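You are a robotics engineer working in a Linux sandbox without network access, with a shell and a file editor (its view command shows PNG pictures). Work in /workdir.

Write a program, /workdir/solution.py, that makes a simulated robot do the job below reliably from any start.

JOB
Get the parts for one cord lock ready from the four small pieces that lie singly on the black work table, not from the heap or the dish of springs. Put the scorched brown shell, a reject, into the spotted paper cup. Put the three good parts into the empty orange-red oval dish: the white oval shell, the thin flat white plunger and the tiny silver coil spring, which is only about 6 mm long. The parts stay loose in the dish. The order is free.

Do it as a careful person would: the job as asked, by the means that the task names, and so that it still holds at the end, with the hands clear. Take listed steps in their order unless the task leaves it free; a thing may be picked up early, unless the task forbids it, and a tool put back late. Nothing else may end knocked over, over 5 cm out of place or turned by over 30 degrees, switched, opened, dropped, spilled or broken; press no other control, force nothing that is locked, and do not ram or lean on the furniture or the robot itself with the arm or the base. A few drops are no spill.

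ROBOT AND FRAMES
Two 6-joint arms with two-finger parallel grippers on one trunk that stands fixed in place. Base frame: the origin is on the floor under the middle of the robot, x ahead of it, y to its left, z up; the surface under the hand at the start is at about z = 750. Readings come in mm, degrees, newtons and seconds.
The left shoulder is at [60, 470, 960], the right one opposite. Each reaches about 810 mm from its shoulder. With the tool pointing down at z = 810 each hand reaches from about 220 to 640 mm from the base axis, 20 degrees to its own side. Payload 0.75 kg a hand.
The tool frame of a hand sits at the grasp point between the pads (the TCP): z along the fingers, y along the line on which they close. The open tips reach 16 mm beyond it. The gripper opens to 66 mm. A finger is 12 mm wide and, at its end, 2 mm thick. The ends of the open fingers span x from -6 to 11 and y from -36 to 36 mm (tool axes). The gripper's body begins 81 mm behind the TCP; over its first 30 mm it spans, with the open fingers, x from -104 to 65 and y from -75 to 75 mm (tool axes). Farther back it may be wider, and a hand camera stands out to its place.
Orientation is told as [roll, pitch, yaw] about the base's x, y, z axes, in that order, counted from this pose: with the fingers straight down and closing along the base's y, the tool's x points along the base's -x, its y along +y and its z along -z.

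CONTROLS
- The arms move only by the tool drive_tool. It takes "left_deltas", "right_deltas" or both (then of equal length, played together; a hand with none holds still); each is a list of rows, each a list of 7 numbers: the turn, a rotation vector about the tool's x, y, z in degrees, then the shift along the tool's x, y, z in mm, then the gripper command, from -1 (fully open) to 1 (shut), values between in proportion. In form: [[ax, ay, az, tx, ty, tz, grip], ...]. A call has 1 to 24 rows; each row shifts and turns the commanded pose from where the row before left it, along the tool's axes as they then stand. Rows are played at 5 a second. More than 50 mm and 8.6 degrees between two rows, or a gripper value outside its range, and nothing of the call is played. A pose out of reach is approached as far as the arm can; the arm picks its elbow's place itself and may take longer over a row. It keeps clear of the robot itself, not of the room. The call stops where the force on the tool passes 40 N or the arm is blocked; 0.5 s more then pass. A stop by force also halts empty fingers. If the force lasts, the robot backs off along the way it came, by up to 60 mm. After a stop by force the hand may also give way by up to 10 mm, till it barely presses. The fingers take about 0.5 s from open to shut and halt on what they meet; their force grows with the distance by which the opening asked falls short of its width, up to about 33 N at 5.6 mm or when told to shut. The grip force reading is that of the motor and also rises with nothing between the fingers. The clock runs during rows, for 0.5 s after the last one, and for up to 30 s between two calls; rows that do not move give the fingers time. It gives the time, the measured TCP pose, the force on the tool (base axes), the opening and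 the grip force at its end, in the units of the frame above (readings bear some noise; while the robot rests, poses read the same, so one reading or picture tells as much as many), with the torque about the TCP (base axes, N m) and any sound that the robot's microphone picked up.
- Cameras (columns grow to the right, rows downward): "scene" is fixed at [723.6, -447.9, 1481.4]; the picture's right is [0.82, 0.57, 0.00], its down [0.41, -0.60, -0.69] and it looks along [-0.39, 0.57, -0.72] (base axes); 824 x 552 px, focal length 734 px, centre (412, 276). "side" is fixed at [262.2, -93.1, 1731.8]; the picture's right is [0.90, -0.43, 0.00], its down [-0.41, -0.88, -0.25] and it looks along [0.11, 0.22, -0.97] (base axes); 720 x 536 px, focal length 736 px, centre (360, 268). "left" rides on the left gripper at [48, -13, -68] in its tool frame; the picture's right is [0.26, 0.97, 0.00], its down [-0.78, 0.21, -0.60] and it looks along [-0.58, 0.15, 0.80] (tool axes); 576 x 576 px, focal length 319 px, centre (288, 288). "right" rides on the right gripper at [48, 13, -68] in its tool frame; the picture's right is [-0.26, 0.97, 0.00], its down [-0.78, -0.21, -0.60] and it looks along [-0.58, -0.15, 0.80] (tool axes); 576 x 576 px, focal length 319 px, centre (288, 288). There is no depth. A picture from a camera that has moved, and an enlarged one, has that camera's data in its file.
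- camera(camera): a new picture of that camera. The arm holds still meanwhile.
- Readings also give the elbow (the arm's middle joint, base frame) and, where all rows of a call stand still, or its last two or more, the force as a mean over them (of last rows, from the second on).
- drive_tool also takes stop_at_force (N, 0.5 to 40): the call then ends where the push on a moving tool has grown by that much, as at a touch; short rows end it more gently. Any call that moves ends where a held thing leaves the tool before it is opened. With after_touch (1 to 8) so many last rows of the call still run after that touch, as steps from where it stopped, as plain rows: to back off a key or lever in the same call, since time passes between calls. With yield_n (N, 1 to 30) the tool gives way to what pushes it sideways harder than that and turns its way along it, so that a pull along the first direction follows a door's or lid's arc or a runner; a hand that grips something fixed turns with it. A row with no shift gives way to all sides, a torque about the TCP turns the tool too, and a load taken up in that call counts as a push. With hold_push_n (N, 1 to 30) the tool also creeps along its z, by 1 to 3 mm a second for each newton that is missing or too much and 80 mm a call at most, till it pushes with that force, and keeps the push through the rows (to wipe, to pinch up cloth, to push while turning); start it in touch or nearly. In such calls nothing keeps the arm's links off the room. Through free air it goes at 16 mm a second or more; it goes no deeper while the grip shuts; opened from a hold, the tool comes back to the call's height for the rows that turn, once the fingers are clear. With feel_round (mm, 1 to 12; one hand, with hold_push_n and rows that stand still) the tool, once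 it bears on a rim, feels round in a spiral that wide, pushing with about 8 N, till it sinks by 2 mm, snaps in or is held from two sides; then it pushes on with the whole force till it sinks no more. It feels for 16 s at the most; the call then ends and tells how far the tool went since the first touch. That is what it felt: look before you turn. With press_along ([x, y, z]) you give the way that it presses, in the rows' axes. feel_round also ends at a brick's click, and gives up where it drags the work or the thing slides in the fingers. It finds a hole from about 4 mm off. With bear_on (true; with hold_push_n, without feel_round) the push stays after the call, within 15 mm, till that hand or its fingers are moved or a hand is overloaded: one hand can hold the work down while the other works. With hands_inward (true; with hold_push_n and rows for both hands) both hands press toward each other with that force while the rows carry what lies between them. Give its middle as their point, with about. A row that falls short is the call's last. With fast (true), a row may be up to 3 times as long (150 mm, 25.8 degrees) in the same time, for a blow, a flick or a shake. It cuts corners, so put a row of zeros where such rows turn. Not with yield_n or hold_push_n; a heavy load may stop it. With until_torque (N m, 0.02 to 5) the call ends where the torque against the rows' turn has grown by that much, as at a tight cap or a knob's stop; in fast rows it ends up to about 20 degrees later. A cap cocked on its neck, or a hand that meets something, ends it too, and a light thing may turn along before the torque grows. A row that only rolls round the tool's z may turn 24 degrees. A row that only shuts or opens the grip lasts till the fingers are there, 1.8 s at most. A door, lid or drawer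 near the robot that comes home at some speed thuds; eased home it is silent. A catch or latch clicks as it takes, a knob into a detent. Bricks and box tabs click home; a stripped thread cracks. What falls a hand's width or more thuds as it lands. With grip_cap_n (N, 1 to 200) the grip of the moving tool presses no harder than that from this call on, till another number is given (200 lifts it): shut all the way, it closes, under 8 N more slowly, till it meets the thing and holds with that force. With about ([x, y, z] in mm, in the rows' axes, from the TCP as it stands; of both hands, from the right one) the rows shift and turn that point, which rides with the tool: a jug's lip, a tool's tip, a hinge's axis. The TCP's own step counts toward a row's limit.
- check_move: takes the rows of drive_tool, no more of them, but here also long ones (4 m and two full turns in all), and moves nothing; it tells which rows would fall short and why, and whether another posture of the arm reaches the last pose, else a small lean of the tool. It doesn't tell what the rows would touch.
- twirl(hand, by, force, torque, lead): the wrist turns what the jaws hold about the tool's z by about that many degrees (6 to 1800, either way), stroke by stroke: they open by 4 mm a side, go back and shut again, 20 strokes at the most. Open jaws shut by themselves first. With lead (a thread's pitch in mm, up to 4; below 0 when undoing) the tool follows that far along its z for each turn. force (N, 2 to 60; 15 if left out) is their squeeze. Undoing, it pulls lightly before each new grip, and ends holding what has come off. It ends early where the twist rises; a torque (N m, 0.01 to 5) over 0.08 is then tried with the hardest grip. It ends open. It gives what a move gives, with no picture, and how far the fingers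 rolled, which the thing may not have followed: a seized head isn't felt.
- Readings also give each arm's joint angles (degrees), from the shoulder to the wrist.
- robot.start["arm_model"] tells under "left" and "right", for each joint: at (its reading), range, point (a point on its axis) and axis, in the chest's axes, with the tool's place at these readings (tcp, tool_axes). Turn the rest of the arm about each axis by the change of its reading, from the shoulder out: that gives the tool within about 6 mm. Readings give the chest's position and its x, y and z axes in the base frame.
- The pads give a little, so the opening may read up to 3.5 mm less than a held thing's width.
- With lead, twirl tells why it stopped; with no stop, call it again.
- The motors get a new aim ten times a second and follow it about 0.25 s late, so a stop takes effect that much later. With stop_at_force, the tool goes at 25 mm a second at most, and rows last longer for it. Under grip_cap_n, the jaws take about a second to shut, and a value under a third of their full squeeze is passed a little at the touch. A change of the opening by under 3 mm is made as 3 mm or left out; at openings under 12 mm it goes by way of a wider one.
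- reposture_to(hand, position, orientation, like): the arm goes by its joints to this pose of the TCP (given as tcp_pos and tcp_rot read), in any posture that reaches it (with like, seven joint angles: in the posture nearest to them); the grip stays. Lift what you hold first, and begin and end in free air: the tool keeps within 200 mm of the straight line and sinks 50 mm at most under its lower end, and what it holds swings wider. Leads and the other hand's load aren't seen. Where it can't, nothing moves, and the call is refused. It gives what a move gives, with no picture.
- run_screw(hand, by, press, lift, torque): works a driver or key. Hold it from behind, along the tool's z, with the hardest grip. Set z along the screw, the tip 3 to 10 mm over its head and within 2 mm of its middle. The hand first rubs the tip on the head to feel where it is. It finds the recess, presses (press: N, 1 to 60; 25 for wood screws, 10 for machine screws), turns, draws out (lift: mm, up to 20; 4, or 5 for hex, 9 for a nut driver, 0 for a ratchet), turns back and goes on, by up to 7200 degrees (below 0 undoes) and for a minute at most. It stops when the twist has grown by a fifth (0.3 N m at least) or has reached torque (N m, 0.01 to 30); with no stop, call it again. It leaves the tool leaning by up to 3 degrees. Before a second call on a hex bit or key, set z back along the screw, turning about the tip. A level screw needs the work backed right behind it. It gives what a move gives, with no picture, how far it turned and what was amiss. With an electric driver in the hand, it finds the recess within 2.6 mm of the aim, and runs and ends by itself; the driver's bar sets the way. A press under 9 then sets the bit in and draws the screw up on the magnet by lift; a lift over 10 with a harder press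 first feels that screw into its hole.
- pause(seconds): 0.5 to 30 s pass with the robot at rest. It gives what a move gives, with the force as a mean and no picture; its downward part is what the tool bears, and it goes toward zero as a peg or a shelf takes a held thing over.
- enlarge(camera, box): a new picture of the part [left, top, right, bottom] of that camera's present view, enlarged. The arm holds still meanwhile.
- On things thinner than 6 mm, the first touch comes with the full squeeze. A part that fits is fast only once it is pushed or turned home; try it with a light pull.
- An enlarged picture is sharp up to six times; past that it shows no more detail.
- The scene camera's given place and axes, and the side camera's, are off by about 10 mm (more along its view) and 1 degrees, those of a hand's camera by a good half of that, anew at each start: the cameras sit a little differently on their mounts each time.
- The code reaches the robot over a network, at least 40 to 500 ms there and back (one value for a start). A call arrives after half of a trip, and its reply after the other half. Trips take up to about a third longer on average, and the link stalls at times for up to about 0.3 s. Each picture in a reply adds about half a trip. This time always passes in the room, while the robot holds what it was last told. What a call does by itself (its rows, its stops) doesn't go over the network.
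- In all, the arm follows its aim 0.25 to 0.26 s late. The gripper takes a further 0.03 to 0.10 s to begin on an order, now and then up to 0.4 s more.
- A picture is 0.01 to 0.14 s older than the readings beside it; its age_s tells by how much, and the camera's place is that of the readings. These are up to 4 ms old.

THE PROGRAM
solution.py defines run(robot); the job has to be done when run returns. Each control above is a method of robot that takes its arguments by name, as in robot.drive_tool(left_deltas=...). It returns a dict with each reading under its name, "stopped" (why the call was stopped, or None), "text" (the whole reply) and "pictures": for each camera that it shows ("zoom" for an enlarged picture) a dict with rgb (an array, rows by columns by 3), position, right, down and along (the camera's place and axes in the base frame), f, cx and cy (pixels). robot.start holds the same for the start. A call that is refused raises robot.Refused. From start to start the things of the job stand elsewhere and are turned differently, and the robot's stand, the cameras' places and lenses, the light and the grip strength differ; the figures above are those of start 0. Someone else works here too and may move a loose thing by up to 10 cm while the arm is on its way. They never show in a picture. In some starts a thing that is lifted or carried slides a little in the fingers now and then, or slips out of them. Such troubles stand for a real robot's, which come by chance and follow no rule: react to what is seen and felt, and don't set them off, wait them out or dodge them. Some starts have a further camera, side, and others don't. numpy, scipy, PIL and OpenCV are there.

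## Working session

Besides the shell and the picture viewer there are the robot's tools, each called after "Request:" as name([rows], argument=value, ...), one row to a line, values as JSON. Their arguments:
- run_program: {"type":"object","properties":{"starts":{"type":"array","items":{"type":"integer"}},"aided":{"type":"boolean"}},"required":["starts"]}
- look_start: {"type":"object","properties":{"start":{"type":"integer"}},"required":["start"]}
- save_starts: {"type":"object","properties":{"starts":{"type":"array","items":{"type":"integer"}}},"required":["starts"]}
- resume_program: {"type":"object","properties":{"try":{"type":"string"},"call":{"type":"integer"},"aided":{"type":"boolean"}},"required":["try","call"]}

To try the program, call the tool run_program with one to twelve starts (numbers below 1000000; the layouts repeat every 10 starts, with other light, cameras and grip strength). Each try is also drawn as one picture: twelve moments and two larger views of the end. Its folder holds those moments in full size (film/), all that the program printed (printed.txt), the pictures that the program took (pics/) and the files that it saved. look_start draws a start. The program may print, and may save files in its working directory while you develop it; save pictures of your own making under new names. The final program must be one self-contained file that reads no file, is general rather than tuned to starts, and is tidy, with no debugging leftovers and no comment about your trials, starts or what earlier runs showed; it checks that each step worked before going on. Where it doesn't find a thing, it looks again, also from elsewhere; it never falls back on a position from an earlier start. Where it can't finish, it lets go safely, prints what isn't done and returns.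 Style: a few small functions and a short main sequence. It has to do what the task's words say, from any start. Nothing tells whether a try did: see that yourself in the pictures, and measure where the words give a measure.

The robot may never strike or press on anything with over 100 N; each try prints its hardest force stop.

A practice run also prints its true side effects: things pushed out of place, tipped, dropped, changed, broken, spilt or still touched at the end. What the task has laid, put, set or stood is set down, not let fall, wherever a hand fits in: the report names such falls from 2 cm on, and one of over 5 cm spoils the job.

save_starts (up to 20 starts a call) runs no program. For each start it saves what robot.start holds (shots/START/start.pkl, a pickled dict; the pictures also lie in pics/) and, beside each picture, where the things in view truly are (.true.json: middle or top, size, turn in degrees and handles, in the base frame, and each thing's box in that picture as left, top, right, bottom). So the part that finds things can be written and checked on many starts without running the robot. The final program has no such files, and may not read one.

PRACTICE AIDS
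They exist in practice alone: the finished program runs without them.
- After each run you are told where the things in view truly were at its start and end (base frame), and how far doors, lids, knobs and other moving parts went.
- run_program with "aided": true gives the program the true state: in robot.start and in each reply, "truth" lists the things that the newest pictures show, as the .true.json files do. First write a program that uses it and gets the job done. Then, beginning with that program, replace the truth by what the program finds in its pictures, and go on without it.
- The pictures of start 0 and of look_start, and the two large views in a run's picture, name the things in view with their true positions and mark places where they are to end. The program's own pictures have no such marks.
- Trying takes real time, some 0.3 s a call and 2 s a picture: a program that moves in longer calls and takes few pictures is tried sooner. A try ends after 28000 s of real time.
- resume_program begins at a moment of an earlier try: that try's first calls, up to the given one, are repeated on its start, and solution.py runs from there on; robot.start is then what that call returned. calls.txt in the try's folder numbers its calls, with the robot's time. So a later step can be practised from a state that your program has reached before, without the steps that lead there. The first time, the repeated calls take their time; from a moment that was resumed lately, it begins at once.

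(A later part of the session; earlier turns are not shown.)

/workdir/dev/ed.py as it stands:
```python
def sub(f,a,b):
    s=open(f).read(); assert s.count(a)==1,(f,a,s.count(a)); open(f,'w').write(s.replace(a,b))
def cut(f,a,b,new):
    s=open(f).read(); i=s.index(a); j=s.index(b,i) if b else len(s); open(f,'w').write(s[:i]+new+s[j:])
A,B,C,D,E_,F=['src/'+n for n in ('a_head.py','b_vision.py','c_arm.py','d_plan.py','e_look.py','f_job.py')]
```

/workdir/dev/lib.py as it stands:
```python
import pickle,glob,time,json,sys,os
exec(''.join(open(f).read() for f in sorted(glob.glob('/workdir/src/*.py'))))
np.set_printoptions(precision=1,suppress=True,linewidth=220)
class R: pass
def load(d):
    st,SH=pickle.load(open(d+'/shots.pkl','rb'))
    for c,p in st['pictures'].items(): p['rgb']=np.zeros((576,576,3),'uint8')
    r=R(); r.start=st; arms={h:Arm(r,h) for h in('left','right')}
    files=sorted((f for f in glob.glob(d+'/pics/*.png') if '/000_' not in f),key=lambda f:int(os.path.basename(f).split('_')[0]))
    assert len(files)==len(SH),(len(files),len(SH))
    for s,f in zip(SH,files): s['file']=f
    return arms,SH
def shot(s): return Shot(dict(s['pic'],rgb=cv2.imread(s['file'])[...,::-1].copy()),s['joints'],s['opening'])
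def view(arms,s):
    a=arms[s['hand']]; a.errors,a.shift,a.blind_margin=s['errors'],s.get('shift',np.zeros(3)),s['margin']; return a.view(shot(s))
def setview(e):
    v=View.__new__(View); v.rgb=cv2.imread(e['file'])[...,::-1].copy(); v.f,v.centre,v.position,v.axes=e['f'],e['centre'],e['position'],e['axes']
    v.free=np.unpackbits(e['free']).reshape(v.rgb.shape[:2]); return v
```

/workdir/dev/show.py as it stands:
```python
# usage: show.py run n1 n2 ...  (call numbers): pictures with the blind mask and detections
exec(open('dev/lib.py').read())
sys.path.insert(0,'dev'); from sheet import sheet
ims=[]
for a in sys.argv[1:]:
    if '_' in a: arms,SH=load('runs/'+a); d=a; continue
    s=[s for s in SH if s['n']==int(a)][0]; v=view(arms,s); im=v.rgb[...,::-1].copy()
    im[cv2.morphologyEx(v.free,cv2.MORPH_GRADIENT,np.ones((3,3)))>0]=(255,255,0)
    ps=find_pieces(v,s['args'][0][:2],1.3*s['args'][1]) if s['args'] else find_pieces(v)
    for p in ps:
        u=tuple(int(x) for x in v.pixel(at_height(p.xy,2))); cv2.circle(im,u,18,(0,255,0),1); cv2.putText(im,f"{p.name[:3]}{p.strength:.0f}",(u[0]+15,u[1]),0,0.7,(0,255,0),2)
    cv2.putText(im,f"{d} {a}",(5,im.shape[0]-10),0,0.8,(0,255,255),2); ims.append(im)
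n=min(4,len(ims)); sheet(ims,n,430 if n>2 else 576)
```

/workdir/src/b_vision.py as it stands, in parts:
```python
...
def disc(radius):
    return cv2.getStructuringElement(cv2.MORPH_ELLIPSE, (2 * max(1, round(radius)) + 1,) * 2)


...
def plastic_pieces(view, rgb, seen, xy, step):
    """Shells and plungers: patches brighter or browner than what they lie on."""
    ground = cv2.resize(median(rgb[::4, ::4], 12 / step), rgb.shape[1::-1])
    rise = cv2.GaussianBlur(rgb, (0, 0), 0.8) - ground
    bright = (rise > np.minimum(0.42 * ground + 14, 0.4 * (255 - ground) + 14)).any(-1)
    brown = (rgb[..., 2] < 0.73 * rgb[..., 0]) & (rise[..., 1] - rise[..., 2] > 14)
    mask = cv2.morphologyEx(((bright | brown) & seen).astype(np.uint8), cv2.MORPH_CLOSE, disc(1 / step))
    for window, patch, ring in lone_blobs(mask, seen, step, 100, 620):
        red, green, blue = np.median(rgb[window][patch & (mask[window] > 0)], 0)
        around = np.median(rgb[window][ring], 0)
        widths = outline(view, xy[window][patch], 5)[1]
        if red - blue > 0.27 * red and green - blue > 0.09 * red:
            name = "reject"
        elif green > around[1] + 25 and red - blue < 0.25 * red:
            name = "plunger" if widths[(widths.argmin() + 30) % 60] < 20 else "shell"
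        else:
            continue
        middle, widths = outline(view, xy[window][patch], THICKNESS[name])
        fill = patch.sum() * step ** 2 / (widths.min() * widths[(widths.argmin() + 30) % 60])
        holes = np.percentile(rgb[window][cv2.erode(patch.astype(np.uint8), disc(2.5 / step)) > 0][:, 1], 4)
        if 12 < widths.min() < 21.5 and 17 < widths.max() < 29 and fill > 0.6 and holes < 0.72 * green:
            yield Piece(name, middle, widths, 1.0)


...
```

```bash
cd /workdir && python3 - <<'EOF'
exec(open('dev/ed.py').read())
sub(B,'''        holes = np.percentile(rgb[window][cv2.erode(patch.astype(np.uint8), disc(2.5 / step)) > 0][:, 1], 4)
        if 12 < widths.min() < 21.5 and 17 < widths.max() < 29 and fill > 0.6 and holes < 0.72 * green:
''','''        holes = (ndimage.distance_transform_edt(patch) * step > 2.5) & (rgb[window][..., 1] < 0.72 * green)
        if 12 < widths.min() < 21.5 and 17 < widths.max() < 29 and fill > 0.6 and holes.sum() * step ** 2 > 7:
''')
EOF
awk '$1>=198 && $1<=208' runs/013_start44/log.txt | grep -v "  step" | cut -c1-170;  python3 dev/show.py 013_start44 201 202 205 206 013_start49 255 259 260 013_start48 31
```

```text
199 222s     open l 66.0 -> 65.5 0.1 h111.7
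201 224s     shot l 35
201 224s spot left dish -> dish[428.  23.] 88 s0.83 err[-2. -3.] cpu0.2
201 224s look_into dish ->  cpu0.2
202 224s     shot l 36 [427.8  17.7 752. ] 32
202 224s close_look left spring -> None cpu0.0
202 224s in_place spring -> False cpu0.3
203 225s     open l 66.0 -> 65.5 0.0 h168.9
205 226s     shot l 37
206 226s     shot l 38 [644.5 263.6 752. ] 32
206 226s close_look left spring -> spring[644.6 263.6] w5.9@99/14.2 s36.1 err[217.6 235.6] cpu0.1
206 226s spot left spring -> spring[644.6 263.6] w5.9@99/14.2 s36.1 err[217.6 235.6] cpu0.3
206 226s search spring -> None cpu0.4
206 226s plan_grasp right spring -> plan right cinf tip[644.6 263.6 750. ] aim[0.1 2.7 0.3] o21.5 cpu0.0
206 226s plan_release right spring 17 -> plan right c44.5 tip[428.  23. 754.] aim[10.7 11.9 48. ] o26.0 cpu0.1
206 226s plan_grasp left spring -> plan left cinf tip[644.6 263.6 750. ] aim[15.7  3.3 12. ] o21.5 cpu0.3
206 226s plan_release left spring 17 -> plan left c41.5 tip[428.  23. 754.] aim[  6.9  -4.  -30. ] o26.0 cpu0.1
207 231s plan_grasp right spring -> plan right cinf tip[644.6 263.6 750. ] aim[0.1 2.7 0.3] o21.5 cpu0.0
207 231s reach_for spring TROUBLE the place is out of reach
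208 232s     open l 66.0 -> 65.5 0.0 h222.8
```

View /workdir/pics/v.png

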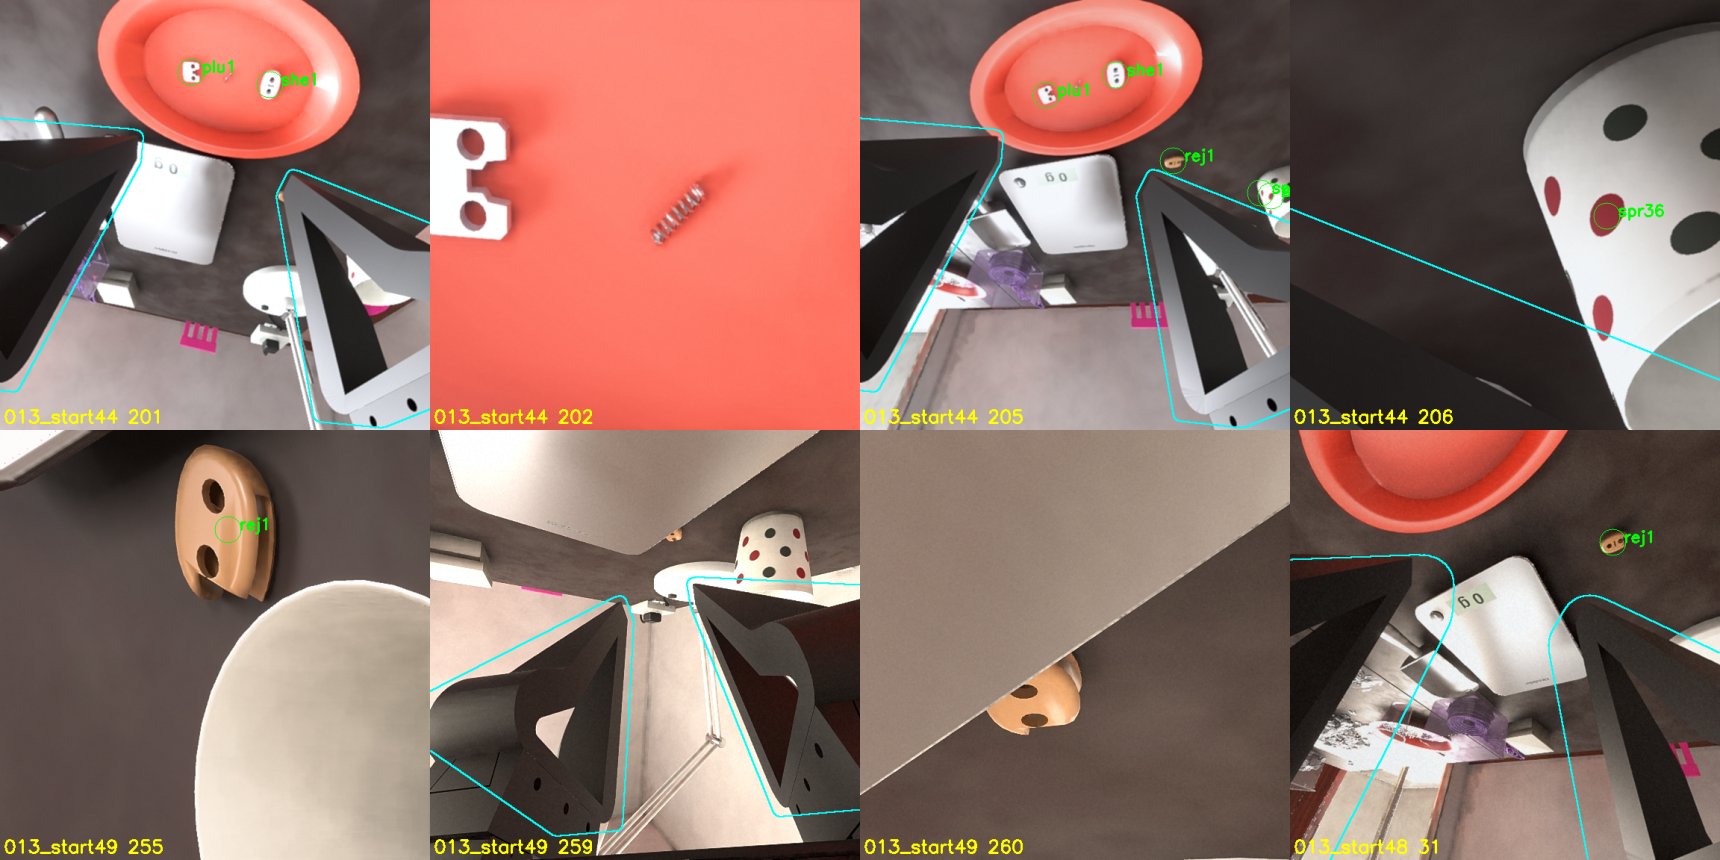

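```bash
cd /workdir && wc -l src/*.py && cat src/a_head.py src/b_vision.py
```

```text
   96 src/a_head.py
  230 src/b_vision.py
  144 src/c_arm.py
   95 src/d_plan.py
  178 src/e_look.py
  133 src/f_job.py
  876 total
"""Sort the four loose pieces of a cord lock: good parts into the dish, the reject into the cup.

Each arm first learns from its own camera how its readings are off. It then takes a piece under
that camera's guidance, with its fingertips on the table, and sets it down where it belongs.
Lengths are in mm, angles in degrees, places in the base frame.
"""
from collections import namedtuple

import cv2
import numpy as np
from numpy.linalg import inv, norm
from scipy import ndimage
from scipy.optimize import least_squares
from scipy.spatial.transform import Rotation

TABLE = 750.0
WORK_MIDDLE, WORK_HALF = np.array([440.0, 50.0]), 300.0
SHELF_EDGE, SHELF_HEIGHT, FAR_EDGE = 172.0, 83.0, 700.0
GOAL = {"shell": "dish", "plunger": "dish", "spring": "dish", "reject": "cup"}
THICKNESS = {"shell": 7.0, "plunger": 3.0, "spring": 3.0, "reject": 7.0}
DISH_AXES, DISH_HEIGHT, DISH_FLOOR = np.array([117.0, 69.0]), 27.0, 4.0
CUP_RIM, CUP_FOOT, CUP_HEIGHT = 36.0, 25.5, 75.0

UP = np.array([0.0, 0.0, 1.0])
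DOWN = np.diag([-1.0, 1.0, -1.0])
TIP = np.array([3.0, 0.0, 16.0])  # the point between the finger ends, in the tool's axes
TIP_HALF, FULL_OPENING, GRIP_FORCE = 5.5, 66.0, 11.0
TIP_TO_WRIST, WRIST_REACH = 216.0, 592.0
CARRY_HEIGHT, OVER_CUP, TRAVEL_HEIGHT, CUP_SIGHT = 44.0, 102.0, 115.0, 160.0
BEARINGS = np.arange(0.0, 180.0, 3.0)

Piece = namedtuple("Piece", "name xy widths strength")  # widths: one for each of BEARINGS
Dish = namedtuple("Dish", "xy angle score")
Cup = namedtuple("Cup", "xy score")
Shot = namedtuple("Shot", "picture joints opening")
Plan = namedtuple("Plan", "cost arm tip aim opening")


class Trouble(Exception):
    """A step did not work out."""


# ---------------------------------------------------------------- geometry

def turn(vector):
    return Rotation.from_rotvec(vector, degrees=True).as_matrix()


def frame(axes, position):
    return np.vstack([np.column_stack([axes, position]), [0, 0, 0, 1]])


def placed(pose, points):
    return points @ pose[:3, :3].T + pose[:3, 3]


def heading(angle):
    return np.stack([np.cos(np.radians(angle)), np.sin(np.radians(angle))], -1)


def at_height(xy, height):
    """The points that lie so high over the table."""
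    xy = np.asarray(xy, float)[..., :2]
    return np.concatenate([xy, np.full(xy.shape[:-1] + (1,), TABLE + height)], -1)


def apart(a, b):
    return norm(np.asarray(a)[..., :2] - np.asarray(b)[..., :2], axis=-1)


def attitude(aim):
    """The tool's axes for an aim: (lean of the tip toward x, lean toward y, yaw)."""
    aim = np.asarray(aim, float)
    lean = np.stack([aim[..., 1], -aim[..., 0], 0 * aim[..., 0]], -1)
    return turn(lean) @ turn(aim[..., 2:] * UP) @ DOWN


def aim_of(axes):
    lean = axes[:2, 2] * np.degrees(np.arccos(min(-axes[2, 2], 1.0))) / (norm(axes[:2, 2]) + 1e-9)
    closing = attitude([*lean, 0]).T @ axes[:, 1]
    return np.array([*lean, np.degrees(np.arctan2(closing[0], closing[1]))])


def finger(opening, side, back):
    """Corners of a finger's cross-sections that far back from its end, counted from TIP."""
    return np.array([[x, side * (opening / 2 + y), -b] for b in back
                     for x in (-TIP_HALF - 0.38 * min(b, 72), TIP_HALF + 0.19 * b + 8 * (b > 60))
                     for y in (0.1 * b, min(1.8 + 0.46 * b, 28))])


def dish_radius(xy, dish):
    """1 on the dish's rim, 0 at its middle."""
    own = (xy[..., :2] - dish.xy) @ heading([dish.angle, dish.angle + 90]).T
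    return norm(own / DISH_AXES, axis=-1)


# ---------------------------------------------------------------- seeing

class View:
    """A picture with its camera's pose; `free` marks the pixels that no finger covers."""

    def __init__(self, picture, pose):
        self.rgb, self.f = np.ascontiguousarray(picture["rgb"]), picture["f"]
        self.centre = np.array([picture["cx"], picture["cy"]]) - 0.5
        self.position, self.axes = pose[:3, 3], pose[:3, :3]
        self.free = np.ones(self.rgb.shape[:2], np.uint8)

    def pixel(self, points):
        seen = (points - self.position) @ self.axes
        return self.centre + self.f * seen[..., :2] / np.maximum(seen[..., 2:], 1e-3)

    def hide(self, points, margin):
        """Mark a part of the hand, and that many degrees round it, as not free."""
        hull = cv2.convexHull(np.clip(self.pixel(points), -9000, 9000).astype(np.int32))
        cv2.fillPoly(self.free, [hull], 0)
        cv2.polylines(self.free, [hull], True, 0, int(2 * np.radians(margin) * self.f) + 1)

    def sample(self, image, points):
        """The image's values at a grid of points, and where these are in plain view."""
        uv = np.clip(self.pixel(points), -9, 9000).astype(np.float32)
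        return (cv2.remap(image, uv, None, cv2.INTER_LINEAR, borderMode=cv2.BORDER_REPLICATE),
                cv2.remap(self.free, uv, None, cv2.INTER_NEAREST) > 0)

    def from_above(self, middle, half, step, height):
        """A square of the level plane at that height: its picture, its seen part and its places."""
        xy = grid(middle, half, step)
        return (*self.sample(self.rgb, at_height(xy, height)), xy)


def camera_pose(picture):
    return frame(np.column_stack([picture[name] for name in ("right", "down", "along")]), picture["position"])


def grid(middle, half, step):
    line = np.arange(-half, half + step / 2, step)
    return np.stack(np.meshgrid(middle[0] + line, middle[1] + line, indexing="ij"), -1)


def disc(radius):
    return cv2.getStructuringElement(cv2.MORPH_ELLIPSE, (2 * max(1, round(radius)) + 1,) * 2)


def median(image, size):
    return cv2.medianBlur(np.ascontiguousarray(image), 2 * round(size / 2) + 1).astype(np.float32)


def lone_blobs(mask, seen, step, least, most):
    """The mask's patches of that area that are wholly in view: (window, patch, ring round it)."""
    count, labels, stats, _ = cv2.connectedComponentsWithStats(mask.astype(np.uint8))
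    pad = round(8 / step)
    for i in range(1, count):
        left, top, width, height, area = stats[i]
        if not least < area * step ** 2 < most or max(width, height) * step > 40:
            continue
        window = np.s_[max(top - pad, 0):top + height + pad, max(left - pad, 0):left + width + pad]
        patch = ndimage.binary_fill_holes(labels[window] == i)
        distance = ndimage.distance_transform_edt(~patch) * step
        ring = (distance > 2.5) & (distance < 7) & seen[window]
        if seen[window][distance < 0.8].all() and ring.sum() * step ** 2 > 40 and mask[window][ring].mean() < 0.15:
            yield window, patch, ring


def outline(view, xy, thickness):
    """Middle and widths of a flat thing whose silhouette covers these places, 2 mm over the table."""
    rise = view.position[2] - TABLE
    xy = view.position[:2] + (xy - view.position[:2]) * (rise - thickness / 2) / (rise - 2)
    along = xy @ heading(BEARINGS).T
    low, high = along.min(0), along.max(0)
    middle = np.linalg.lstsq(heading(BEARINGS), (low + high) / 2, rcond=None)[0]
    flank = 0.6 * thickness * np.abs(heading(BEARINGS) @ (middle - view.position[:2])) / rise
    return middle, high - low - flank


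def plastic_pieces(view, rgb, seen, xy, step):
    """Shells and plungers: patches brighter or browner than what they lie on."""
    ground = cv2.resize(median(rgb[::4, ::4], 12 / step), rgb.shape[1::-1])
    rise = cv2.GaussianBlur(rgb, (0, 0), 0.8) - ground
    bright = (rise > np.minimum(0.42 * ground + 14, 0.4 * (255 - ground) + 14)).any(-1)
    brown = (rgb[..., 2] < 0.73 * rgb[..., 0]) & (rise[..., 1] - rise[..., 2] > 14)
    mask = cv2.morphologyEx(((bright | brown) & seen).astype(np.uint8), cv2.MORPH_CLOSE, disc(1 / step))
    for window, patch, ring in lone_blobs(mask, seen, step, 100, 620):
        red, green, blue = np.median(rgb[window][patch & (mask[window] > 0)], 0)
        around = np.median(rgb[window][ring], 0)
        widths = outline(view, xy[window][patch], 5)[1]
        if red - blue > 0.27 * red and green - blue > 0.09 * red:
            name = "reject"
        elif green > around[1] + 25 and red - blue < 0.25 * red:
            name = "plunger" if widths[(widths.argmin() + 30) % 60] < 20 else "shell"
        else:
            continue
        middle, widths = outline(view, xy[window][patch], THICKNESS[name])
        fill = patch.sum() * step ** 2 / (widths.min() * widths[(widths.argmin() + 30) % 60])
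        holes = (ndimage.distance_transform_edt(patch) * step > 2.5) & (rgb[window][..., 1] < 0.72 * green)
        if 12 < widths.min() < 21.5 and 17 < widths.max() < 29 and fill > 0.6 and holes.sum() * step ** 2 > 7:
            yield Piece(name, middle, widths, 1.0)


def springs(view, rgb, seen, xy, step):
    """Springs: short streaks of fine glitter on a smooth ground."""
    grey = rgb.mean(-1).astype(np.uint8)
    ground = median(grey, 9 / step)
    glitter = cv2.GaussianBlur(np.abs(grey - ground) / (ground + 25), (0, 0), 0.7 / step)
    mask = (glitter > 0.045 + 1.5 * np.median(glitter[seen])) & seen
    for window, patch, ring in lone_blobs(mask, seen, step, 8, 130):
        strength = np.percentile(glitter[window][patch], 90)
        core = patch & (glitter[window] > 0.4 * strength)
        middle, widths = outline(view, xy[window][core], THICKNESS["spring"])
        calm = np.percentile(glitter[window][ring], 90)
        if 2 < widths.min() < 6.5 and max(6, 1.6 * widths.min()) < widths.max() < 15 and strength > 6 * calm:
            yield Piece("spring", middle, widths, strength / calm)


def find_pieces(view, middle=WORK_MIDDLE, half=WORK_HALF):
    step = float(np.clip(half / 300, 0.2, 0.5))
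    rgb, seen, xy = view.from_above(middle, half, step, 2)
    seen &= apart(xy, view.position) < 1.3 * (view.position[2] - TABLE) + 100
    if not seen.any():
        return []
    rgb[~seen] = np.median(rgb[seen], 0)
    plastic = list(plastic_pieces(view, rgb, seen, xy, step))
    return plastic + [s for s in springs(view, rgb, seen, xy, step) if all(apart(s.xy, p.xy) > 16 for p in plastic)]


def find_dish(view):
    """The oval whose edge best parts red from the rest; the score is about the share of it that shows."""
    rgb, seen, xy = view.from_above(WORK_MIDDLE, WORK_HALF, 3, DISH_HEIGHT)
    red, green, blue = np.moveaxis(rgb.astype(np.float32), -1, 0)
    reddish = (red > 150) & (red - green > 12 + 0.3 * (255 - red)) & (green - blue < 0.22 * red)
    fits_inside, fits_around = np.where(reddish, 1.0, -2.0 * (green < 225)) * seen, np.where(reddish, -2.0, 1.0) * seen
    best = Dish(WORK_MIDDLE, 0, 0)
    for angle in range(0, 180, 4):
        radius = dish_radius(grid((0, 0), 141, 3), Dish(np.zeros(2), angle, 0))
        bands = (radius > 0.72) & (radius < 0.97), (radius > 1.03) & (radius < 1.2)
        score = sum(cv2.filter2D(fits, -1, band / band.sum() / 2, borderType=cv2.BORDER_CONSTANT)
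                    for fits, band in zip((fits_inside, fits_around), bands))
        peak = np.unravel_index(score.argmax(), score.shape)
        best = max(best, Dish(xy[peak], angle, score[peak]), key=lambda dish: dish.score)
    return best


def dish_edge(view, dish, band):
    """Rays, in the camera's axes, to where the picture darkens within that distance of the dish's rim."""
    around = heading(np.arange(0, 360, 6))
    outward = around / DISH_AXES / norm(around / DISH_AXES, axis=1, keepdims=True)
    own = (around * DISH_AXES)[:, None] + outward[:, None] * np.arange(-band, band, 0.25)[:, None]
    points = at_height(dish.xy + own @ heading([dish.angle, dish.angle + 90]), DISH_HEIGHT)
    red, seen = view.sample(view.rgb[..., 0].astype(np.float32), points)
    fall = -ndimage.gaussian_filter1d(red, 3, order=1) * ndimage.minimum_filter1d(seen, 17, mode="constant")
    rays = (points[np.arange(len(points)), fall.argmax(1)] - view.position)[fall.max(1) > 5]
    return rays[norm(rays[:, :2], axis=1) < -1.2 * rays[:, 2]] @ view.axes


def dish_unmoved(view, dish):
    """Whether the picture is bright well inside the known rim and not red well outside it."""
    rgb, seen, xy = view.from_above(dish.xy, 170, 3, DISH_HEIGHT)
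    radius, red, green = dish_radius(xy, dish), rgb[..., 0], rgb[..., 1]
    wrong = np.where(radius < 0.8, red < 130, (radius > 1.25) & (red > 150) & (green < 0.68 * red))
    return (wrong & seen).sum() * 3 ** 2 < 550


def cup_evidence(view, xy):
    """For each place of a grid: how well a cup's rim and foot there explain the picture, and how much shows."""
    pale = np.log(cv2.GaussianBlur(view.rgb[..., 1:].mean(-1).astype(np.float32), (0, 0), 0.8) + 25)
    away, hollow = xy - view.position[:2], view.sample(pale, at_height(xy, CUP_HEIGHT - 20))[0]
    total, shown = np.zeros(xy.shape[:2]), np.zeros(xy.shape[:2])

    def across(edge, margin, height):
        (inner, seen_inner), (outer, seen_outer) = (view.sample(pale, at_height(edge + m, height)) for m in (-margin, margin))
        return inner, outer, seen_inner & seen_outer

    for out in heading(np.arange(0, 360, 10)):
        wall_shows = -(away @ out) - CUP_RIM > 0.14 * (view.position[2] - TABLE - CUP_HEIGHT)
        inner, outer, rim = across(xy + CUP_RIM * out, 2.3 * out, CUP_HEIGHT)
        rim &= wall_shows | (outer < np.log(235))  # against something white the rim does not show
        step = np.where(wall_shows, np.abs(inner - outer) / 0.2, (inner - outer) / 0.45)
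        total += rim * np.clip(step, -0.3, 1) * np.clip(0.5 + 4 * (inner - hollow), 0.5, 1)
        inner, outer, foot = across(xy + CUP_FOOT * out, 3 * out, 0)
        total += foot * wall_shows * np.clip((inner - outer) / 0.45, -0.3, 1)
        shown += 1.0 * rim + foot * wall_shows
    return total / 36, shown / 36


def find_cup(views, middle=WORK_MIDDLE, half=WORK_HALF, share=0.6):
    """The best place for the cup; the score is 1 at the most, and less where under that share of it shows."""
    for reach, step, tie in ((half, 2, 0), (5, 0.4, 0.03)):
        xy = grid(middle, reach, step)
        total, shown = np.sum([cup_evidence(view, xy) for view in views], 0)
        score = total / np.maximum(shown, share * len(views) ** 0.75)
        middle = xy[score >= score.max() - tie].mean(0) if tie else xy.reshape(-1, 2)[score.argmax()]
    return Cup(middle, score.max())


def cup_unmoved(view, cup):
    """Whether no other place near by fits the cup's rim clearly better than its known one."""
    return find_cup([view], cup.xy, 0).score > max(0.85 * find_cup([view], cup.xy, 40).score, 0.3)


def brown_in_cup(view, cup):
    rgb, seen, xy = view.from_above(cup.xy, CUP_FOOT + 4, 0.5, 8)
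    floor = seen & (apart(xy, cup.xy) < CUP_FOOT + 4)
    warmth = (rgb[floor][:, 0] - 1.0 * rgb[floor][:, 2]) / (rgb[floor][:, 0] + 20.0)
    return floor.any() and (warmth > np.median(warmth) + 0.16).sum() * 0.5 ** 2 > 60


def find_fingertips(view, tool, opening):
    """Pixels of the fingers' inner front corners, dark against the dish, by side; none if that is unclear."""
    xy = grid((TIP_HALF, 0), 40, 0.1)
    points = placed(tool, TIP + np.concatenate([xy, 0 * xy[..., :1]], -1))
    rgb, seen = view.sample(view.rgb, points)
    orange = (rgb[..., 0] > 150) & (rgb[..., 1] < 0.9 * rgb[..., 0]) & seen
    if orange.mean() < 0.15:
        return {}
    rim = max(cv2.findContours(orange.astype(np.uint8), cv2.RETR_EXTERNAL, cv2.CHAIN_APPROX_SIMPLE)[0], key=cv2.contourArea)
    dish = cv2.erode(cv2.fillPoly(np.zeros(seen.shape, np.uint8), [cv2.convexHull(rim)], 1), disc(8)) > 0
    labels = ndimage.label((cv2.GaussianBlur(rgb[..., 0], (0, 0), 1) < 0.62 * np.median(rgb[orange][:, 0])) & dish)[0]
    tips = {}
    for side in (-1, 1):
        zone = (np.abs(xy[..., 0] - TIP_HALF) < 16) & (np.abs(side * xy[..., 1] - opening / 2 - 8) < 16) & (labels > 0)
        if zone.any():
            own = labels == np.bincount(labels[zone]).argmax()
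            corner = np.unravel_index(np.where(own, xy[..., 0] - 0.4 * side * xy[..., 1], -99).argmax(), own.shape)
            if dish[corner[0] + 10:corner[0] + 30, corner[1]].sum() == 20:
                tips[side] = view.pixel(points[corner])
    return tips if len(tips) == 2 and norm(tips[1] - tips[-1]) > 20 else {}
```

```bash
cd /workdir && cat src/c_arm.py src/d_plan.py
```

```text
# ---------------------------------------------------------------- the arms

class Arm:
    """An arm with its hand camera. `errors`: the camera's shift and turn on its mount, the joints' offsets."""

    def __init__(self, robot, hand):
        self.robot, self.hand, self.side = robot, hand, 1 if hand == "left" else -1
        self.model = {key: np.array(value) for key, value in robot.start["arm_model"][hand].items()}
        self.joint_points = self.model["point"] + robot.start["chest position"]
        self.shoulder = self.joint_points[1]
        self.errors, self.shift, self.grip, self.blind_margin = np.zeros(12), np.zeros(3), -1.0, 7.0
        self.note(robot.start)
        self.wide = robot.start["pictures"][hand]
        self.mount = inv(self.reading) @ camera_pose(self.wide)

    def note(self, reply):
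        axes = Rotation.from_euler("xyz", reply[self.hand + "_tcp_rot"], degrees=True).as_matrix() @ DOWN
        self.reading = frame(axes, reply[self.hand + "_tcp_pos"])
        self.joints = np.array(reply[self.hand + "_joint angles"])
        self.opening, self.push = reply[self.hand + "_gripper_width"], reply[self.hand + "_force"][2]

    def correction(self, joints):
        """The rigid motion from where the hand is read to where it truly is."""
        ends = []
        for angles in (joints + np.insert(self.errors[6:], 2, 0), joints):
            ends.append(np.eye(4))
            for point, swing in zip(self.joint_points, turn(self.model["axis"] * (angles - self.model["at"])[:, None])):
                ends[-1] = ends[-1] @ frame(swing, point - swing @ point)
        return frame(np.eye(3), self.shift) @ ends[0] @ inv(ends[1])

    @property
    def tool(self):
        return self.correction(self.joints) @ self.reading

    @property
    def tip(self):
        return placed(self.tool, TIP)

    @property
    def aim(self):
        return aim_of(self.tool[:3, :3])

    @property
    def height(self):
        """Of the lowest corner of the fingers, over the table."""
        corners = np.vstack([finger(self.opening, side, [0]) for side in (-1, 1)])
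        return placed(self.tool, TIP + corners)[:, 2].min() - TABLE

    @property
    def holds(self):
        return self.grip == 1 and self.opening > 1

    def camera_on(self, tool):
        return tool @ self.mount @ frame(turn(self.errors[3:6]), self.errors[:3])

    def tool_in(self, shot):
        return self.correction(shot.joints) @ camera_pose(shot.picture) @ inv(self.mount)

    def view(self, shot):
        tool = self.tool_in(shot)
        view = View(shot.picture, self.camera_on(tool))
        for side in (-1, 1):
            view.hide(placed(tool, TIP + finger(shot.opening, side, (0, 52, 72))), self.blind_margin)
        return view

    def shoot(self, point=None, half=0):
        """A picture from the hand; given a point, an enlarged one of the square round it."""
        if point is None:
            return Shot(self.robot.camera(camera=self.hand)["pictures"][self.hand], self.joints, self.opening)
        view, limit = View(self.wide, self.camera_on(self.tool)), len(self.wide["rgb"])
        size = int(np.clip(2.4 * half * view.f / norm(point - view.position), limit / 6, limit))
        corner = [int(c) for c in np.clip(view.pixel(point) - size / 2, 0, limit - size)]
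        reply = self.robot.enlarge(camera=self.hand, box=corner + [c + size for c in corner])
        return Shot(reply["pictures"]["zoom"], self.joints, self.opening)

    def drive(self, poses, **options):
        """Shift the commanded pose as the tool would shift through these poses."""
        steps = [inv(a) @ b for a, b in zip(poses, poses[1:])]
        rows = [[*Rotation.from_matrix(s[:3, :3]).as_rotvec(degrees=True), *s[:3, 3], self.grip] for s in steps]
        for first in range(0, len(rows), 24):
            reply = self.robot.drive_tool(**{self.hand + "_deltas": np.array(rows[first:first + 24]).tolist()}, **options)
            self.note(reply)
            if reply["stopped"]:
                raise Trouble(f"the {self.hand} arm was stopped: {reply['stopped']}")

    def step(self, tip, aim):
        """Command the whole way from the present pose to that one, in a straight line."""
        way, swing = tip - self.tip, aim - self.aim
        shares = np.linspace(0, 1, int(max(norm(way) / 28, norm(swing) / 6)) + 2)[:, None]
        axes = self.reading[:3, :3] @ self.tool[:3, :3].T @ attitude(self.aim + shares * swing)
        self.drive([frame(a, p - a @ TIP) for a, p in zip(axes, shares * way)])

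    def go(self, tip, aim, within=20):
        """Take the fingertips there, making up for what the soft joints fall short."""
        for _ in range(6):
            self.step(tip, aim)
            if norm(self.tip - tip) < within:
                return

    def rise(self, height):
        if self.tip[2] < TABLE + height - 5:
            self.go(at_height(self.tip, height), self.aim, within=9)

    def travel(self, xy, aim, height=TRAVEL_HEIGHT):
        self.rise(min(height, TRAVEL_HEIGHT))
        self.go(at_height(xy, height), aim)

    def park(self):
        if apart(self.tip, (300, 420 * self.side)) > 40:
            self.travel((300, 420 * self.side), np.zeros(3), 220)

    def set_opening(self, opening):
        self.grip = float(np.clip(1 - 2 * opening / FULL_OPENING, -1, 1))
        self.drive([self.reading] * 3, grip_cap_n=GRIP_FORCE)

    def sink(self, xy, aim, floor, gap=-np.inf):
        """Go down over that place in short steps till the hand is within that gap of the floor, or touches."""
        friction, stalls = [], 0
        for _ in range(40):
            height = self.height
            if height < floor + gap:
                return
            drop = np.clip((height - floor) / 3, 2.5, 9)
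            self.step(np.append(xy, self.tip[2] - drop), aim)
            stalls = 0 if self.height < height - 0.6 * drop else stalls + 1
            if not stalls:
                friction.append(self.push)
            elif self.push > (max(np.median(friction) + 3, 9) if friction else 14) or stalls > 7:
                return self.raise_shoulder(lambda: self.push < 2.5)
        raise Trouble("the fingertips did not come to rest")

    def raise_shoulder(self, enough):
        """Move the shoulder alone: it gives way last, so in a straight rise the wrist would drag the fingers."""
        axis = turn(self.model["axis"][0] * (self.joints[0] - self.model["at"][0])) @ -self.model["axis"][1]
        swing = turn(0.4 * axis)
        for _ in range(14):
            if not enough():
                self.drive([self.reading, frame(swing, self.shoulder - swing @ self.shoulder) @ self.reading])

    def lift_off(self):
        resting = self.joints[1]
        self.raise_shoulder(lambda: self.joints[1] < resting - 0.25)


# ---------------------------------------------------------------- choosing how to hold the hand

YAW, PITCH, ROLL = (a.ravel() for a in np.meshgrid(range(-162, 163, 6), range(-48, 49, 4), range(-24, 25, 6)))
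AIMS = np.column_stack([PITCH[:, None] * heading(YAW) + ROLL[:, None] * heading(YAW + 90), YAW])
AXES = attitude(AIMS)
UPRIGHT = (PITCH / 10) ** 2 + (ROLL / 7) ** 2


def hand_points(opening):
    """The fingers, the hand's body and its camera's line of sight, counted from TIP."""
    fingers = [finger(opening, side, (0, 7, 14, 21, 28, 35, 42, 52, 64, 80)) for side in (-1, 1)]
    body = [[x, y, z] for x in np.linspace(-107, 62, 6) for y in np.linspace(-75, 75, 5) for z in (-97, -135, -175)]
    camera = [[x, y, z] for x, z in ((45, -78), (64, -88)) for y in (-25, 25)]
    return np.vstack([*fingers, body, camera, np.linspace([0, 0, 0], [45, 0, -84], 8)])


def clearance(points, bench, ignore, into_cup=False):
    """About how far each set of points stays from the things on the bench."""
    x, height = points[..., 0], points[..., 2] - TABLE
    gaps = [np.maximum(x - SHELF_EDGE, height - SHELF_HEIGHT), (FAR_EDGE - x) / 4 + 8]
    for name, thing in bench.items():
        distance = apart(points, thing.xy)
        if name == "dish":
            radius = dish_radius(points, thing) + 1e-6
            wall = np.maximum(radius - 1, 0.62 + 0.008 * height - radius) * distance / radius
            gaps.append(np.maximum(wall, height - DISH_HEIGHT))
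        elif name == "cup":
            inside = np.interp(height, (0, CUP_HEIGHT), (CUP_FOOT, CUP_RIM - 2)) - distance
            gaps.append(np.maximum(inside if into_cup else distance - CUP_RIM, height - CUP_HEIGHT))
        elif name != ignore:
            gaps.append(np.maximum(distance - thing.widths.max() / 2, height - THICKNESS[name]) + 4)
    return np.min(gaps, axis=0).min(-1)


def best_plan(arm, bench, point, cost, opening, offset=(0, 0, 0), ignore=None, into_cup=False):
    """The cheapest reachable attitude that has the point at `offset` from the fingertips (tool axes)."""
    tips = point - AXES @ offset
    wrists = tips - TIP_TO_WRIST * AXES[:, :, 2] - arm.shoulder
    twist = YAW - np.degrees(np.arctan2(wrists[:, 1], wrists[:, 0]))
    slack = WRIST_REACH - norm(wrists, axis=1)
    cost = cost + 0.02 * np.abs(YAW - arm.aim[2]) + 0.01 * np.abs(twist) + 0.004 * np.maximum(47 - slack, 0) ** 2
    usable = np.flatnonzero((slack > 0) & (np.abs(twist) < 160))
    usable = usable[np.argsort(cost[usable])[:2500]]
    if not len(usable):
        return Plan(np.inf, arm, point, arm.aim, opening)
    points = tips[usable, None] + hand_points(opening) @ AXES[usable].transpose(0, 2, 1)
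    gap = clearance(points, bench, ignore, into_cup)
    cost = cost[usable] + (6 * np.maximum(5 - gap, 0) ** 2 if into_cup else 0.5 * np.maximum(9 - gap, 0) ** 2)
    cost[gap < -4] = np.inf
    best = usable[cost.argmin()]
    return Plan(cost.min(), arm, tips[best], AIMS[best], opening)


def cheapest(plans):
    return min(plans, key=lambda plan: plan.cost)


def reachable(plan):
    if plan.cost == np.inf:
        raise Trouble("the place is out of reach")
    return plan


def floor_under(xy, bench):
    return DISH_FLOOR if dish_radius(xy, bench["dish"]) < 0.85 else 0.0


def plan_grasp(arm, bench, name):
    """Upright and across the piece's narrow side; the thinner the piece, the more that matters."""
    piece = bench[name]
    width = piece.widths[(YAW + 90) % 180 // 3]
    cost = (UPRIGHT + (ROLL / 3) ** 2 + 1.6 * (width - width.min())) * 7 / THICKNESS[name]
    point = at_height(piece.xy, floor_under(piece.xy, bench))
    return cheapest(best_plan(arm, bench, point, cost + 3 * (14 - slack) + 99 * (width > width.min() + extra),
                              width.min() + extra + slack, ignore=name)
                    for extra, slack in ((1.5, 14), (1.5, 9), (7, 13)))


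def plan_release(arm, bench, name, opening):
    """On the dish's floor, each part in a place of its own, or as deep in the cup as the fingers go."""
    if name == "reject":
        rim = at_height(bench["cup"].xy, CUP_HEIGHT)
        return cheapest(best_plan(arm, bench, rim, 0.2 * UPRIGHT + 45 + length * AXES[:, 2, 2], opening + 5,
                                  length * np.array([-0.095, 0, -1]), name, True) for length in range(-16, 45, 3))
    dish = bench["dish"]
    place = dish.xy + {"shell": 36, "spring": 0, "plunger": -36}[name] * heading(dish.angle)
    return best_plan(arm, bench, at_height(place, DISH_FLOOR), UPRIGHT, opening + 9, ignore=name)


def above(plan, height):
    """Where the fingertips are at that height when they are drawn back along the fingers."""
    along = attitude(plan.aim)[:, 2]
    return plan.tip + along * (TABLE + height - plan.tip[2]) / along[2]
```

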